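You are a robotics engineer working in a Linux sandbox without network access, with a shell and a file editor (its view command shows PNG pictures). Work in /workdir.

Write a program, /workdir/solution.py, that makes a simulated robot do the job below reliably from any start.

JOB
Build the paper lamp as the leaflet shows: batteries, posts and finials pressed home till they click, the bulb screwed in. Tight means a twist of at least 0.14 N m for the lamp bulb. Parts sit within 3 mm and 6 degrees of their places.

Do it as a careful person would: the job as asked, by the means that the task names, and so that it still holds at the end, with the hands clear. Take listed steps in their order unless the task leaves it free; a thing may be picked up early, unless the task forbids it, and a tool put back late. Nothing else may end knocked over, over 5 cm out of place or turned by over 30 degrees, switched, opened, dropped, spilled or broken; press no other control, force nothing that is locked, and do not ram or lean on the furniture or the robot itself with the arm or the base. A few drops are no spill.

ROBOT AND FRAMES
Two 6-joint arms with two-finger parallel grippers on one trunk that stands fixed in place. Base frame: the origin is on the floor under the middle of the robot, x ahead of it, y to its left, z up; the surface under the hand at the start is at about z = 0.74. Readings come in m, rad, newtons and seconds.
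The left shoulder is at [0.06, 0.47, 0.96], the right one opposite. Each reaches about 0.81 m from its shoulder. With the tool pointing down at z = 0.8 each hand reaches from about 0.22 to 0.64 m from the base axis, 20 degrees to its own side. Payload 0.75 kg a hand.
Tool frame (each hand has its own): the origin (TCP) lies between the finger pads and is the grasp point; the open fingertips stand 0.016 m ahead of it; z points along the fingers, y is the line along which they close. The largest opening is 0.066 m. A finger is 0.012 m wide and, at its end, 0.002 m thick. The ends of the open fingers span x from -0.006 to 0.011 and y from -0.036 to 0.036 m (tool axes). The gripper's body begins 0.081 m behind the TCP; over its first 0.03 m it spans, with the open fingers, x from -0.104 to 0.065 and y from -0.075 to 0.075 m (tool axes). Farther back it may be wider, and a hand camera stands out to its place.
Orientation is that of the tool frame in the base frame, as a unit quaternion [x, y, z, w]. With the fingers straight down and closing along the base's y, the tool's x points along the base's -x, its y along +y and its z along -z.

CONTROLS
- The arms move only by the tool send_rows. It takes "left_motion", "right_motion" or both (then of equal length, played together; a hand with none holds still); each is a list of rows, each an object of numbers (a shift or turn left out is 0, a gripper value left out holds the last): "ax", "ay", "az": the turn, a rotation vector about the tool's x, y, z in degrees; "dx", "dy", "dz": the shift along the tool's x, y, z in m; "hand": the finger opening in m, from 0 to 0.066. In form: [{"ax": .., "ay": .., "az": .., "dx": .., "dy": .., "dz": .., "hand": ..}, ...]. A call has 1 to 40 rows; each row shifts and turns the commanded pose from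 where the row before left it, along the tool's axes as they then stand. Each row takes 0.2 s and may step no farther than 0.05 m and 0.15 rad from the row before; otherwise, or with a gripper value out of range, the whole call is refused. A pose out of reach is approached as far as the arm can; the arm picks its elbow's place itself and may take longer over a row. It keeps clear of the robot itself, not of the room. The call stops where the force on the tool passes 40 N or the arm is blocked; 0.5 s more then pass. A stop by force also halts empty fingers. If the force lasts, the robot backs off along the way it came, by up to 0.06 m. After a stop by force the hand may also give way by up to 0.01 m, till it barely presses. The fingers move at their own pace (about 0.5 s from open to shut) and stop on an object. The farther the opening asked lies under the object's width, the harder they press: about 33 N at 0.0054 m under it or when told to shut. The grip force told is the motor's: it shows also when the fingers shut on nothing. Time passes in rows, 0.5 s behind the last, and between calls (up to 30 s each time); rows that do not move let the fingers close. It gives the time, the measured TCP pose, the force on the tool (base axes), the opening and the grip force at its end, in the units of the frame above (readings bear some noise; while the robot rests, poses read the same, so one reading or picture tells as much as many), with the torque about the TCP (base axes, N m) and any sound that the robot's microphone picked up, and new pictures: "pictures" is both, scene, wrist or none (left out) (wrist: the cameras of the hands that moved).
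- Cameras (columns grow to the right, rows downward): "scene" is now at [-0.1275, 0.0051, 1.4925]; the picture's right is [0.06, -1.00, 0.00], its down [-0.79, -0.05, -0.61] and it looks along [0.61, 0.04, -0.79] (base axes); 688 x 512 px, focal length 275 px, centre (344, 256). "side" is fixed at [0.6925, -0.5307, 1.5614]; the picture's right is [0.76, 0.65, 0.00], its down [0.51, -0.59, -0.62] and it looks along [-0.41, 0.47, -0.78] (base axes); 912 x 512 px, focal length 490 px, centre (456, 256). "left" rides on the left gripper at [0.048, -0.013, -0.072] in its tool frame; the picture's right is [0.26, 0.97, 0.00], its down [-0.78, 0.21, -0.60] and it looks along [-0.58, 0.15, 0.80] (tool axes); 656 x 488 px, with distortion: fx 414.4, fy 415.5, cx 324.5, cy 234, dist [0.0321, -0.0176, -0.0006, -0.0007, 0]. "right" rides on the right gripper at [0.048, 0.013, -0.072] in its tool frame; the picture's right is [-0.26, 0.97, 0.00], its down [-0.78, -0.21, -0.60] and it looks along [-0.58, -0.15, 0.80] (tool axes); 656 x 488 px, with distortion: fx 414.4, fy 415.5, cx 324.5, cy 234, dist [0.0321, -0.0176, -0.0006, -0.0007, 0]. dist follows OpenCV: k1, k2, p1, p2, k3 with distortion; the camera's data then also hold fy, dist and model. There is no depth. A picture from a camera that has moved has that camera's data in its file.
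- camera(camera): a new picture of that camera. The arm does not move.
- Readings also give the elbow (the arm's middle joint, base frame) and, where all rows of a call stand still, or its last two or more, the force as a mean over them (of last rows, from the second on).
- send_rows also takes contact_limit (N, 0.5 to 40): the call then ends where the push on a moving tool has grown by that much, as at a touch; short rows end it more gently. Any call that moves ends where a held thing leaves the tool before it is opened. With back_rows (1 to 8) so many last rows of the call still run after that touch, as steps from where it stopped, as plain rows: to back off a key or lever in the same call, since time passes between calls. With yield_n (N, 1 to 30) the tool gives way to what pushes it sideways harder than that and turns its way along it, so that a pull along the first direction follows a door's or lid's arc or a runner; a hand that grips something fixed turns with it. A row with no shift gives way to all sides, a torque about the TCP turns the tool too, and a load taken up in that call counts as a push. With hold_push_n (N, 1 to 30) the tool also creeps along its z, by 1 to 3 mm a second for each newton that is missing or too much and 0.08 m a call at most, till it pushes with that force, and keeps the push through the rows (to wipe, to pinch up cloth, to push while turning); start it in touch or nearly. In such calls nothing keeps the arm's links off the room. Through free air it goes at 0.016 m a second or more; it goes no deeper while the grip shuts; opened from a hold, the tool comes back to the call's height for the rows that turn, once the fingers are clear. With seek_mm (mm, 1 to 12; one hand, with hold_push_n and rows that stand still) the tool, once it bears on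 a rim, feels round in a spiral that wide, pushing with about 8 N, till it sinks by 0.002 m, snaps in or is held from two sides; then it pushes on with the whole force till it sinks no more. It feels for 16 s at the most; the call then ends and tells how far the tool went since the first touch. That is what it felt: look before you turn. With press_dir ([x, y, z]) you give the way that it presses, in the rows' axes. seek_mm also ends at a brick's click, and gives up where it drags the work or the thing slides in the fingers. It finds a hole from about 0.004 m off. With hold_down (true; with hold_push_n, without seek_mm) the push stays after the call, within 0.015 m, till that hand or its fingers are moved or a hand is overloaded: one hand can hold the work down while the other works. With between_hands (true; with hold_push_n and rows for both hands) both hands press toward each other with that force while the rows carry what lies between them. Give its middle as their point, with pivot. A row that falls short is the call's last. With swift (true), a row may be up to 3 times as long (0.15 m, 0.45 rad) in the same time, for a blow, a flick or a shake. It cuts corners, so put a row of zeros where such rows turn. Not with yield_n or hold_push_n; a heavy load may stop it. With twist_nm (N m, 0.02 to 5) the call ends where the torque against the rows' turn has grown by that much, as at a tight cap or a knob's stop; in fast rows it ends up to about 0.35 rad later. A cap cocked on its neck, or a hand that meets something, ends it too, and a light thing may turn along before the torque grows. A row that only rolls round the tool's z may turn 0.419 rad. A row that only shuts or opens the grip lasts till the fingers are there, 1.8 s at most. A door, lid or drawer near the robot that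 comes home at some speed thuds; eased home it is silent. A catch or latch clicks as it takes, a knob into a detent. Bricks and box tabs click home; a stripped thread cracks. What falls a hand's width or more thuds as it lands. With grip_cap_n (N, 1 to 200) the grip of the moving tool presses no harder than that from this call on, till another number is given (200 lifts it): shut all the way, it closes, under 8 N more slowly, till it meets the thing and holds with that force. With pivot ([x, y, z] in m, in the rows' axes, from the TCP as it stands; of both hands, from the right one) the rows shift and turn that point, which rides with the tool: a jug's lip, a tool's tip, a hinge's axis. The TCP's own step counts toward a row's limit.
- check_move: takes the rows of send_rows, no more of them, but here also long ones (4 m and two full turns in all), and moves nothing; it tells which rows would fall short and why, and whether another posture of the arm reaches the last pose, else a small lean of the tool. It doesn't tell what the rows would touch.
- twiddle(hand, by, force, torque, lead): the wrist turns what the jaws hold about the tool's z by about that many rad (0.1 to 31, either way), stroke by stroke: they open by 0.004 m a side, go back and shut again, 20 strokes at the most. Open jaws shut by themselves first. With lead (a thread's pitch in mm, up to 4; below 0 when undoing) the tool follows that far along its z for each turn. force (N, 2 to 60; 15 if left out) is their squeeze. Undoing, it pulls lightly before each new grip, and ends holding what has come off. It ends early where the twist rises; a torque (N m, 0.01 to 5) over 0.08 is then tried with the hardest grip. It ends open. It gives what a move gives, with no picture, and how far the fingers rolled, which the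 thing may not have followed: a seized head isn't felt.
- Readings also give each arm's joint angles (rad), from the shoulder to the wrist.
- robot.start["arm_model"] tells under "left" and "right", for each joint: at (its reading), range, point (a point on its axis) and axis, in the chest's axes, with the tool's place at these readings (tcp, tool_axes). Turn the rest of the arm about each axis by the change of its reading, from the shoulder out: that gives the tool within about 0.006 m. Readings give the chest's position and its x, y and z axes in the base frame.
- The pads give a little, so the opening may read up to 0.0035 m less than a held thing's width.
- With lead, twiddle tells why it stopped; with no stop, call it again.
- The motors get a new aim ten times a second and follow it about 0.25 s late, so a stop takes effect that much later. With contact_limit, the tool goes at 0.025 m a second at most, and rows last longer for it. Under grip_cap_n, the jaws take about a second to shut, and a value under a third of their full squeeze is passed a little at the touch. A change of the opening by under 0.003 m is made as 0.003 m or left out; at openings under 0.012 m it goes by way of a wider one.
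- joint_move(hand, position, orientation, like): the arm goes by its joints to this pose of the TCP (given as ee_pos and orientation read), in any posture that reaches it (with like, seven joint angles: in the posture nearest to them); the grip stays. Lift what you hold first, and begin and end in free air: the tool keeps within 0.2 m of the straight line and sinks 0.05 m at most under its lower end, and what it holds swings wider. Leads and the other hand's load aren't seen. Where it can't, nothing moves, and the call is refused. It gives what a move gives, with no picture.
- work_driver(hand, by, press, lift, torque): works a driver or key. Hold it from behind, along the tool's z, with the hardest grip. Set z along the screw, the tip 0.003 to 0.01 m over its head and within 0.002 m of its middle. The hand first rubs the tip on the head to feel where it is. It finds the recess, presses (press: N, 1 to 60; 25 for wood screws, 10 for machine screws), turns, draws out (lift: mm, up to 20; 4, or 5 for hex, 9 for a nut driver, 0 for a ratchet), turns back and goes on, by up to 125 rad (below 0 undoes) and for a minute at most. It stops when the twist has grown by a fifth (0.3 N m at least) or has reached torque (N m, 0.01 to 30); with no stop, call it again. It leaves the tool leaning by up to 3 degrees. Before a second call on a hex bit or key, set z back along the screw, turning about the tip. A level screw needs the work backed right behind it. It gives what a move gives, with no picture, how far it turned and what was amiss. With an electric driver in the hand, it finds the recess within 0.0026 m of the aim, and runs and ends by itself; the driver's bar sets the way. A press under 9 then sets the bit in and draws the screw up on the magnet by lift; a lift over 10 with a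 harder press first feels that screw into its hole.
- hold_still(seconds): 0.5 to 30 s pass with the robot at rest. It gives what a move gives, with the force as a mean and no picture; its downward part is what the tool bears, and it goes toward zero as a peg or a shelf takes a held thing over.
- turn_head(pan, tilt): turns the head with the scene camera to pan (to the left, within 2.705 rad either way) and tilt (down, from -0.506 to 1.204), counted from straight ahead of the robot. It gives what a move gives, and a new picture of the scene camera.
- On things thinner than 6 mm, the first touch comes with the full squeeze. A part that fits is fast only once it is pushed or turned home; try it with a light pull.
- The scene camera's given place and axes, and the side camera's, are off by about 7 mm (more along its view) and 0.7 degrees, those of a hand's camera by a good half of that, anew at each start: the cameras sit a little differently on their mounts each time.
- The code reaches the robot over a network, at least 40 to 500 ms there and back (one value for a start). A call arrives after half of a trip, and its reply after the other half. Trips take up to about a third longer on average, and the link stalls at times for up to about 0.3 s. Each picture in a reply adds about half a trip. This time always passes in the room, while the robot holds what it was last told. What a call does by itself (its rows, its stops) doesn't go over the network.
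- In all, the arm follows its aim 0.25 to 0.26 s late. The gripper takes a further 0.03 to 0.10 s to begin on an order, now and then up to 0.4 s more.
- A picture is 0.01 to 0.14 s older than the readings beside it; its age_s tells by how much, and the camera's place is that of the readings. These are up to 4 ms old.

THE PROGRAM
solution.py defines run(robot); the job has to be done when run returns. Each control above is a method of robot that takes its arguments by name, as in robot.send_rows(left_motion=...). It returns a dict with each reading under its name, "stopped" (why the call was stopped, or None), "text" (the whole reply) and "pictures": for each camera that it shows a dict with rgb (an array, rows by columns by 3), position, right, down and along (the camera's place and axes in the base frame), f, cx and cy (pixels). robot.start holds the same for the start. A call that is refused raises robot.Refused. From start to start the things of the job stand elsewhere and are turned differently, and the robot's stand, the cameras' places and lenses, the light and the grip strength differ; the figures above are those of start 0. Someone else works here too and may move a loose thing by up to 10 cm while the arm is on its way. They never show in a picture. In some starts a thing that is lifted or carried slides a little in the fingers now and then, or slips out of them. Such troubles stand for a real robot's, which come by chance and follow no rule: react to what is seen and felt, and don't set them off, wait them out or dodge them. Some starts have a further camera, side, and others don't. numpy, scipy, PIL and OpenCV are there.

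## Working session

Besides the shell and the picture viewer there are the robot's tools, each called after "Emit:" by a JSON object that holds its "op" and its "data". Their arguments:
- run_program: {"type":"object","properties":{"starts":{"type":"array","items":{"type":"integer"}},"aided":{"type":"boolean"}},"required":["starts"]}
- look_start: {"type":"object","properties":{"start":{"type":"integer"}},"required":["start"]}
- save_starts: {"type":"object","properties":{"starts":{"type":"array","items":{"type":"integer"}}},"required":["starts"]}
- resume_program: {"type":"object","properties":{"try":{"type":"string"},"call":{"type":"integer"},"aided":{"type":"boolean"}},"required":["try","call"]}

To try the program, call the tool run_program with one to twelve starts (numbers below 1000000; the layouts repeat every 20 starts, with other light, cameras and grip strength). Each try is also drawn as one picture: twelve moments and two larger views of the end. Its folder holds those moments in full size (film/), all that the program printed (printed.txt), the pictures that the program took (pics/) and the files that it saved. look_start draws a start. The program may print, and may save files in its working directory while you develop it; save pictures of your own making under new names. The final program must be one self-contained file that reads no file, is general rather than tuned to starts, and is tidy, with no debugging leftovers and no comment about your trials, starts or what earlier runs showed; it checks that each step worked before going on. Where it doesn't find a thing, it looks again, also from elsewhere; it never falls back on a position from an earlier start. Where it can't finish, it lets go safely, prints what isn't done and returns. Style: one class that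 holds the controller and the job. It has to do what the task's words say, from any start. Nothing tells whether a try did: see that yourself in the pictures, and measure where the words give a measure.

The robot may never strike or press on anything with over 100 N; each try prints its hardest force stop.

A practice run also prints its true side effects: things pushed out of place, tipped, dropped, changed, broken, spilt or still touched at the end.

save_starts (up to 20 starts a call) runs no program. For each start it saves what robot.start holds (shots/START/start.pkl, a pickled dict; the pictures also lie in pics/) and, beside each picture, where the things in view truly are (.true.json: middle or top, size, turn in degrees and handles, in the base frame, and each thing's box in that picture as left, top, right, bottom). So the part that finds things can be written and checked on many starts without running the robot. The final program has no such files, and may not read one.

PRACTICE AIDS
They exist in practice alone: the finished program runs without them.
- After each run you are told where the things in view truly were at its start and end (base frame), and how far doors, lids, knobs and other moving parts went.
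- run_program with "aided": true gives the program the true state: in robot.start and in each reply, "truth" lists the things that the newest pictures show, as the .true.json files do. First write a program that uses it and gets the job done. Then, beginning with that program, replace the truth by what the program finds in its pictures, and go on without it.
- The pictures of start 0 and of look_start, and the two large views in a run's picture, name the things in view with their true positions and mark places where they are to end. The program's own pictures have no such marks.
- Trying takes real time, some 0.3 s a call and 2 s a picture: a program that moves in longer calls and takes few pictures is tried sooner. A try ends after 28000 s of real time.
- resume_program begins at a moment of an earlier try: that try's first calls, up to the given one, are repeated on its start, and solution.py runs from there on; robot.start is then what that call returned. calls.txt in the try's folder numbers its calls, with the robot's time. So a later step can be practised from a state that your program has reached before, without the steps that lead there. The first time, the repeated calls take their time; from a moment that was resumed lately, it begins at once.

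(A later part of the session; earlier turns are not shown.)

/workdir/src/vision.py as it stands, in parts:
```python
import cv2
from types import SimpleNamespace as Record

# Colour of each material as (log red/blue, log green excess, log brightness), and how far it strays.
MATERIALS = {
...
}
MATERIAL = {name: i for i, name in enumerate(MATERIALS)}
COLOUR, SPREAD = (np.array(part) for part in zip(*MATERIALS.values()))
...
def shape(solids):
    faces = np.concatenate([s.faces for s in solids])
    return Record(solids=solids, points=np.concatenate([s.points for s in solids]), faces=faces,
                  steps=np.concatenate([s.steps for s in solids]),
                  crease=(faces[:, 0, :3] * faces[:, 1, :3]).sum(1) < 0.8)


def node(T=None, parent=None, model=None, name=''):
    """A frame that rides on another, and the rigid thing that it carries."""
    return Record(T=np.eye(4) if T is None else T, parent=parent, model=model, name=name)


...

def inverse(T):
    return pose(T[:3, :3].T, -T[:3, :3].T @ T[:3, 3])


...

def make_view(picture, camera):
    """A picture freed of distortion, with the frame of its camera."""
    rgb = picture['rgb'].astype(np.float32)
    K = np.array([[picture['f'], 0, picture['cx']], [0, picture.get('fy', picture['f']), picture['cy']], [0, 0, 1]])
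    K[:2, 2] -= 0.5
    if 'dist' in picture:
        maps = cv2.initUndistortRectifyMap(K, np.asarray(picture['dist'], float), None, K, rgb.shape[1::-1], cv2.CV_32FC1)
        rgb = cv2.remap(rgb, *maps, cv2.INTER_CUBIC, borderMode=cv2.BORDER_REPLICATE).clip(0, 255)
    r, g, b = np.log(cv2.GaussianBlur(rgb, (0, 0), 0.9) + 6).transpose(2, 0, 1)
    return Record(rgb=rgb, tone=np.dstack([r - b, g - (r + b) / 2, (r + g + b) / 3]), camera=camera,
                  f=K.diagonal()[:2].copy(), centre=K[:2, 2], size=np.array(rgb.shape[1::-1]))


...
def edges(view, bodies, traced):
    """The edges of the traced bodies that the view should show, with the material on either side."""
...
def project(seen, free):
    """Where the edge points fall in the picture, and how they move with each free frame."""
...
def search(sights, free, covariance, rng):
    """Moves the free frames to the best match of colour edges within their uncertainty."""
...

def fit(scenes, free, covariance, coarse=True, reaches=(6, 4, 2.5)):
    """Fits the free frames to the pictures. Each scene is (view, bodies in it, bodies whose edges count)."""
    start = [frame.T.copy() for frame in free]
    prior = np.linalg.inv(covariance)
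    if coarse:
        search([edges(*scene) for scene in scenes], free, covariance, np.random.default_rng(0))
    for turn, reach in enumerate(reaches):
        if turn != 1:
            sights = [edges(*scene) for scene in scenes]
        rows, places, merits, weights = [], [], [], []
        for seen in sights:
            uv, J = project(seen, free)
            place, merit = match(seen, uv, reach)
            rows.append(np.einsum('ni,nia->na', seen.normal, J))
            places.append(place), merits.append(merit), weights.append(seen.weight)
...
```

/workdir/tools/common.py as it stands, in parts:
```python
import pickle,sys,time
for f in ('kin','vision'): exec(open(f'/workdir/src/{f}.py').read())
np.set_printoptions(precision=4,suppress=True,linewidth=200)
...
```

```bash
cd /workdir; cp src/kin.py src/kin0.py; cp src/vision.py src/vision0.py; sed -i "s/for f in ('kin','vision')/for f in ('kin0','vision0')/" tools/common.py
cat > src/kin.py <<'E'
"""Builds the paper lamp with two arms.

A solid model of the kit and the grippers is fitted to the edges in the hand cameras' pictures. One Kalman
filter draws from these fits both the places of the parts and the errors of the arms' own readings.
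"""
from types import SimpleNamespace as Record

import cv2
import numpy as np
from scipy.spatial.transform import Rotation

# ---------------------------------------------------------------- poses

UP = np.array([0.0, 0.0, 1.0])


def rx(angle):
    c, s = np.cos(angle), np.sin(angle)
    return np.array([[1, 0, 0], [0, c, -s], [0, s, c]])


def ry(angle):
    c, s = np.cos(angle), np.sin(angle)
    return np.array([[c, 0, s], [0, 1, 0], [-s, 0, c]])


def rz(angle):
    c, s = np.cos(angle), np.sin(angle)
    return np.array([[c, -s, 0], [s, c, 0], [0, 0, 1]])


def skew(v):
    return np.array([[0, -v[2], v[1]], [v[2], 0, -v[0]], [-v[1], v[0], 0]])


def expm(vector):
    return cv2.Rodrigues(np.array(vector, float))[0]


def logm(R):
    return Rotation.from_matrix(R).as_rotvec()


def pose(R=np.eye(3), at=(0, 0, 0)):
    T = np.eye(4)
    T[:3, :3], T[:3, 3] = R, at
    return T


def shift(x, y, z):
    return pose(at=(x, y, z))


def inverse(T):
    return pose(T[:3, :3].T, -T[:3, :3].T @ T[:3, 3])


def apply(T, points):
    return np.asarray(points) @ T[:3, :3].T + T[:3, 3]


def nudge(step):
    return pose(expm(step[3:]), step[:3])


def offset(A, B):
    """The shift and turn that lead from pose A to pose B, in the axes of A."""
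    D = inverse(A) @ B
    return np.r_[D[:3, 3], logm(D[:3, :3])]


def adjoint(D):
    """Turns a small step of the frame D into the same motion of the frame that D is given in."""
    A = np.zeros((6, 6))
    A[:3, :3] = A[3:, 3:] = D[:3, :3]
    A[:3, 3:] = skew(D[:3, 3]) @ D[:3, :3]
    return A


def variances(*sigmas):
    return np.diag(np.hstack(sigmas) ** 2)


# ---------------------------------------------------------------- the arms

SIDE = {'left': -1.0, 'right': 1.0}
UPPER_ARM, ELBOW_OFFSET, FOREARM, HAND = np.hypot(0.3, 0.06), np.arctan2(0.06, 0.3), 0.3, 0.1997
LOWEST = np.array([-3.0, -1.7, 0.4, -2.95, 0.2, -2.99])
HIGHEST = np.array([3.0, 1.19, 3.0, 2.95, 2.14, 2.99])
DEAD_BAND = np.array([0.003, 0.017, 0.008, 0.004, 0.0055, 0.0045])
LINK_MASSES, FLEX = (0.8, 0.9, 0.9), np.array([0.002, -0.003, -0.004])
OPEN = 0.066


def chain(side, q):
    """The tool's pose, and a point and the axis of each joint, seen from the shoulder."""
    waist = rz(side * q[0])
    upper = waist @ ry(q[1])
    fore = upper @ ry(q[2])
    roll = fore @ rz(side * q[3])
    tool = roll @ ry(q[4]) @ rz(side * q[5])
    elbow = upper @ [0.06, 0, 0.3]
    wrist = elbow + FOREARM * fore[:, 2]
    points = np.array([np.zeros(3), np.zeros(3), elbow, wrist, wrist, wrist])
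    axes = np.array([side * UP, waist[:, 1], waist[:, 1], side * fore[:, 2], roll[:, 1], side * tool[:, 2]])
    return pose(tool, wrist + HAND * tool[:, 2]), points, axes


def forward(side, q):
    return chain(side, q)[0]


def jacobian(side, q):
    T, points, axes = chain(side, q)
    return np.vstack([np.cross(axes, T[:3, 3] - points).T, axes.T])


def backward(side, T):
    """The joint angles for a pose of the tool, elbow up; a stretched arm if the pose is too far."""
    wrist = T[:3, 3] - HAND * T[:3, 2]
    azimuth, radius = np.arctan2(wrist[1], wrist[0]), np.hypot(wrist[0], wrist[1])
    bend = np.arccos(np.clip((wrist @ wrist - UPPER_ARM ** 2 - FOREARM ** 2) / (2 * UPPER_ARM * FOREARM), -1, 1))
    slope = np.arctan2(radius, wrist[2]) - np.arctan2(FOREARM * np.sin(bend), UPPER_ARM + FOREARM * np.cos(bend))
    M = (rz(azimuth) @ ry(slope + bend)).T @ T[:3, :3]
    return np.array([side * azimuth, slope - ELBOW_OFFSET, bend + ELBOW_OFFSET, side * np.arctan2(M[1, 2], M[0, 2]),
                     np.arccos(np.clip(M[2, 2], -1, 1)), side * np.arctan2(M[2, 1], -M[2, 0])])


def weight_torques(side, q):
    """What the forearm and the hand weigh on the elbow and the first two joints of the wrist."""
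    T, points, axes = chain(side, q)
    lever = axes[:, [1, 0]] * [9.81, -9.81]
    fore = (lever[2] * (points[3] - points[2])[:2]).sum() / 2 * LINK_MASSES[1]
    hand = (lever[2:5] * (points[3] + 0.08 * T[:3, 2] - points[2:5])[:, :2]).sum(1) * LINK_MASSES[2]
    return hand + [fore, 0, 0]


def slack(q):
    """How far the joints are from the ends of their useful range."""
    return min((q - LOWEST).min(), (HIGHEST - q).min())


def tool_axes(heading, lean, flipped=False):
    """Fingers that close level and lean from straight down toward the heading; unflipped, the camera is below."""
    return rz(heading) @ ry(np.pi - lean) @ rz(np.pi * flipped)
E
python3 - <<'E'
import re
s=open('/workdir/src/vision0.py').read()
s=s.replace("import cv2\nfrom types import SimpleNamespace as Record\n","\n\n# ---------------------------------------------------------------- solid models and their edges in pictures\n")
a=s.index("# Colour of each"); b=s.index("MATERIAL = ")
s=s[:a]+'''# Each material's colour beside the mat's (log red/blue, log green excess, log brightness), and how far it strays.
MATERIALS = {
    'any': ((0.43, 0.01, -0.2), (0.4, 0.1, 0.6)),
    'mat': ((0.0, 0.0, 0.0), (0.06, 0.02, 0.3)),
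    'table': ((0.25, 0.06, 0.23), (0.08, 0.05, 0.28)),
    'wood': ((0.74, -0.07, -0.66), (0.26, 0.03, 0.35)),
    'pine': ((0.77, 0.05, -0.55), (0.17, 0.03, 0.38)),
    'hole': ((0.95, -0.08, -1.75), (0.35, 0.07, 0.6)),
    'white': ((0.32, 0.01, 0.22), (0.08, 0.02, 0.4)),
    'paper': ((0.52, 0.04, -0.15), (0.12, 0.03, 0.45)),
    'brass': ((1.2, 0.3, -0.45), (0.45, 0.15, 0.45)),
    'label': ((0.93, 0.2, -0.08), (0.17, 0.06, 0.22)),
    'green': ((-0.05, 0.42, -0.45), (0.15, 0.12, 0.3)),
    'copper': ((1.2, 0.03, -0.5), (0.35, 0.08, 0.5)),
    'steel': ((0.33, 0.02, -0.5), (0.12, 0.03, 0.5)),
    'finger': ((0.29, 0.0, -1.2), (0.12, 0.03, 0.38)),
}
'''+s[b:]
a=s.index("def inverse(T)"); b=s.index("def make_view")
s=s[:a]+s[b:]
s=s.replace("def node(T=None, parent=None, model=None, name=''):","def node(T=None, parent=None, model=None):").replace("parent=parent, model=model, name=name)","parent=parent, model=model, slot=None)")
s=s.replace('''def fit(scenes, free, covariance, coarse=True, reaches=(6, 4, 2.5)):
    """Fits the free frames to the pictures. Each scene is (view, bodies in it, bodies whose edges count)."""
    start = [frame.T.copy() for frame in free]
    prior = np.linalg.inv(covariance)
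    if coarse:
        search([edges(*scene) for scene in scenes], free, covariance, np.random.default_rng(0))
''','''def fit(scenes, free, start, covariance, reaches=(6, 4, 2.5)):
    """Fits the free frames to the pictures. Each scene is (view, bodies in it, bodies whose edges count)."""
    prior = np.linalg.inv(covariance)
''')
open('/workdir/src/vision.py','w').write(s)
E
cat > tools/base.py <<'E'
import pickle,sys,time,json,glob
def load(*names):
    for f in names: exec(compile(open(f'/workdir/src/{f}.py').read(),f'/workdir/src/{f}.py','exec'),globals())
load('kin','vision','model')
np.set_printoptions(precision=4,suppress=True,linewidth=200)
HANDS=('left','right')
exec(open('/workdir/src/draw.py').read())
E
cat > src/draw.py <<'E'
def draw(seen,scale=1,rot=True,gamma=0.7):
    im=(255*(seen.view.rgb[...,::-1]/255.)**gamma).astype('u1').copy()
    im=cv2.resize(im,None,fx=scale,fy=scale,interpolation=cv2.INTER_CUBIC if scale>1 else cv2.INTER_AREA)
    uv,_=project(seen,[]); good=getattr(seen,'good',np.zeros(len(uv)))
    for (u,v),g,d in zip((uv+0.5)*scale-0.5,good,seen.differs):
        c=((0,255,0) if d else (255,255,0)) if g>0.3 else ((0,0,255) if d else (255,0,255))
        iu,iv=int(round(u)),int(round(v))
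        if 0<=iu<im.shape[1]-1 and 0<=iv<im.shape[0]-1: im[iv:iv+1+(scale>1.2),iu:iu+1+(scale>1.2)]=c
    return im[::-1,::-1].copy() if rot else im
def sheet(ims,cols,name='/workdir/v/a.png',labels=None):
    H=max(i.shape[0] for i in ims);W=max(i.shape[1] for i in ims)
    ims=[cv2.copyMakeBorder(i,0,H-i.shape[0],0,W-i.shape[1],0) for i in ims]
    for im,l in zip(ims,labels or []): cv2.putText(im,str(l),(5,18),0,0.55,(0,255,255),2)
    while len(ims)%cols: ims.append(np.zeros_like(ims[0]))
    cv2.imwrite(name,np.vstack([np.hstack(ims[i:i+cols]) for i in range(0,len(ims),cols)]))
E
python3 - <<'E'
exec(open('/workdir/tools/base.py').read())
q=np.array([.8,.3,1.2,.4,1.1,.5])
print(backward(1,forward(1,q)),backward(-1,forward(-1,q)),weight_torques(1,q),weight_torques(-1,q))
D=pickle.load(open('/workdir/lag.pkl','rb')); d=D[200]; print(d['G']@[.8,.9,.9,0],weight_torques(SIDE[d['h']],d['q']))
print(tool_axes(0,0),tool_axes(0,.5))
E
grep -n "flex" -r tools/*.py | head
```

```text
[0.8 0.3 1.2 0.4 1.1 0.5] [0.8 0.3 1.2 0.4 1.1 0.5] [ 4.3237 -0.2445  0.3389] [ 4.3237 -0.2445  0.3389]
[0.     7.7    4.1514 0.0251 0.1798 0.    ] [4.1514 0.0251 0.1798]
[[-1.  0.  0.]
 [ 0.  1.  0.]
 [-0.  0. -1.]] [[-0.8776  0.      0.4794]
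 [ 0.      1.      0.    ]
 [-0.4794  0.     -0.8776]]
```

```bash
cd /workdir; python3 - <<'E'
exec(open('/workdir/tools/base.py').read())
p,V=pickle.load(open('ba.pkl','rb'))
SH={'left':np.array([0.06,0.47,0.96]),'right':np.array([0.06,-0.47,0.96])}
def gravity(side,q):
    T,pts,axes=chain(side,q)
    c=[(pts[0]+pts[2])/2,(pts[2]+pts[3])/2,pts[3]+0.08*T[:3,2]]
    G=np.zeros((6,4))
    for k,first in enumerate((2,4,6)):
        G[:first,k]=(np.cross(c[k]-pts[:first],[0,0,-9.81])*axes[:first]).sum(1)
    G[:,3]=(np.cross(T[:3,0]*0.1,[0,0,-9.81])*axes).sum(1)
    return G
from scipy.optimize import least_squares
for mode in ('none','345','2345','23456x'):
  print(mode)
  for run in('005_start0','005_start5'):
    for h in HANDS:
        W=[w for w in V if w['run']==run and w['h']==h]; s=SIDE[h]
        Q=[backward(s,shift(*-SH[h])@w['T0']) for w in W]; G=[gravity(s,q) for q in Q]
        def res(x):
            r=[]
            for w,q,g in zip(W,Q,G):
                t=g@[.8,.9,.9,x[23]]
                k=np.r_[0,x[18:23]]*{'none':0,'345':np.array([0,0,1,1,1,0]),'2345':np.array([0,1,1,1,1,0]),'23456x':1}[mode]
                T=shift(*SH[h])@nudge(x[:6])@forward(s,q+x[6:12]+k*t)@nudge(x[12:18])
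                r.append(offset(T@shift(.048,0,-.072),w['T']@shift(.048,0,-.072))/([.0004]*3+[.0015]*3))
            return np.r_[np.ravel(r),x[:6]/.005,x[6:12]/.04,x[12:18]/.005,x[18:23]/.01,x[23]/(0.3 if 'x' in mode else 1e-4)]
        o=least_squares(res,np.zeros(24),loss='soft_l1',f_scale=2); r=res(o.x)[:6*len(W)].reshape(-1,6)
        print(' ',run,h,(r*([.4]*3+[1.5]*3)).std(0).round(2),'root',(o.x[:6]*1e3).round(1),'off',(o.x[6:12]*1e3).round(0),'flex',(o.x[18:]*1e3).round(1))
E
```

```text
none
  005_start0 left [0.31 0.37 0.53 1.19 2.67 0.89] root [3.8 2.4 0.5 4.9 5.2 0.3] off [-18.  -8.   2.  54.  24.  18.] flex [0. 0. 0. 0. 0. 0.]
  005_start0 right [0.32 0.42 0.46 1.6  1.64 0.93] root [ 1.9  1.   0.5 -7.1  1.4  0.2] off [ 10.  -1.  -1. -34.  11. -28.] flex [0. 0. 0. 0. 0. 0.]
  005_start5 left [0.2  0.55 0.44 1.72 2.25 0.77] root [-3.1  0.1  0.4  7.3  1.7  0.2] off [-10.  -5.   3.  31. -20. -20.] flex [0. 0. 0. 0. 0. 0.]
  005_start5 right [0.64 0.42 0.45 1.56 1.86 0.96] root [ 1.8 -2.2  2.2 -2.4  2.1 -0.2] off [-13.  -1.   2.  42.  -1. -33.] flex [0. 0. 0. 0. 0. 0.]
345
  005_start0 left [0.29 0.33 0.38 1.17 1.44 1.02] root [ 3.5  2.1 -0.9  7.4  7.8  0.3] off [-19. -12. -11.  54.  23.  18.] flex [ -0.    3.5 -13.8 -18.7   0.    0. ]
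  005_start0 right [0.32 0.42 0.46 1.58 1.51 0.94] root [ 1.8  0.9  0.2 -8.1  2.1  0.2] off [ 10.  -2.   3. -34.  11. -28.] flex [ 0.  -1.  -4.  -2.7  0.  -0. ]
  005_start5 left [0.19 0.51 0.32 1.57 1.09 0.8 ] root [-3.3 -0.2 -0.9 10.3  4.8  0.2] off [-10.  -9.  -5.  31. -20. -20.] flex [ -0.    2.2 -16.6 -14.6   0.   -0. ]
  005_start5 right [0.64 0.43 0.45 1.56 1.82 0.98] root [ 1.7 -2.2  2.  -3.1  2.6 -0.2] off [-13.  -1.   3.  42.  -1. -33.] flex [-0.  -0.2 -3.  -3.4  0.  -0. ]
2345
  005_start0 left [0.29 0.33 0.38 1.16 1.44 1.02] root [ 3.5  2.1 -0.8  7.4  7.8  0.3] off [-19. -11. -12.  54.  23.  18.] flex [ -0.    3.8 -13.8 -18.9   0.    0. ]
  005_start0 right [0.31 0.43 0.47 1.54 1.4  0.96] root [ 1.7  0.8  0.7 -8.1  2.2  0.2] off [ 10.   0.  -4. -34.  10. -28.] flex [-0.2  0.8 -4.1 -3.8  0.  -0. ]
  005_start5 left [0.19 0.51 0.32 1.57 1.08 0.8 ] root [-3.4 -0.1 -0.8 10.3  4.8  0.2] off [-10.  -9.  -7.  31. -20. -20.] flex [ -0.    2.5 -16.6 -14.8   0.   -0. ]
  005_start5 right [0.62 0.42 0.46 1.49 1.73 1.03] root [ 1.6 -2.3  2.6 -3.   2.7 -0.2] off [-13.   1.  -6.  42.  -2. -33.] flex [-0.3  2.1 -3.  -4.8  0.   0. ]
23456x
  005_start0 left [0.29 0.33 0.38 1.16 1.43 1.01] root [ 3.5  2.1 -0.6  7.4  7.8  0.3] off [-19. -11. -12.  54.  23.  18.] flex [ -0.    3.9 -13.3 -19.5  -1.4  68.2]
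  005_start0 right [0.31 0.43 0.47 1.54 1.4  0.94] root [ 1.7  0.8  0.5 -8.3  2.4  0.2] off [ 10.  -0.  -4. -34.  11. -28.] flex [  -0.2    0.6   -5.1   -3.1   -0.6 -145.7]
  005_start5 left [0.18 0.5  0.33 1.6  0.99 0.76] root [-3.3 -0.1 -1.3 10.9  5.2  0.2] off [-10. -10.  -3.  31. -19. -20.] flex [   0.     1.2  -17.5  -12.4    0.  -192.6]
  005_start5 right [0.62 0.42 0.46 1.49 1.73 1.03] root [ 1.6 -2.3  2.6 -3.   2.7 -0.2] off [-13.   2.  -6.  42.  -2. -33.] flex [-0.3  2.2 -2.9 -4.9  0.1 16.7]
```

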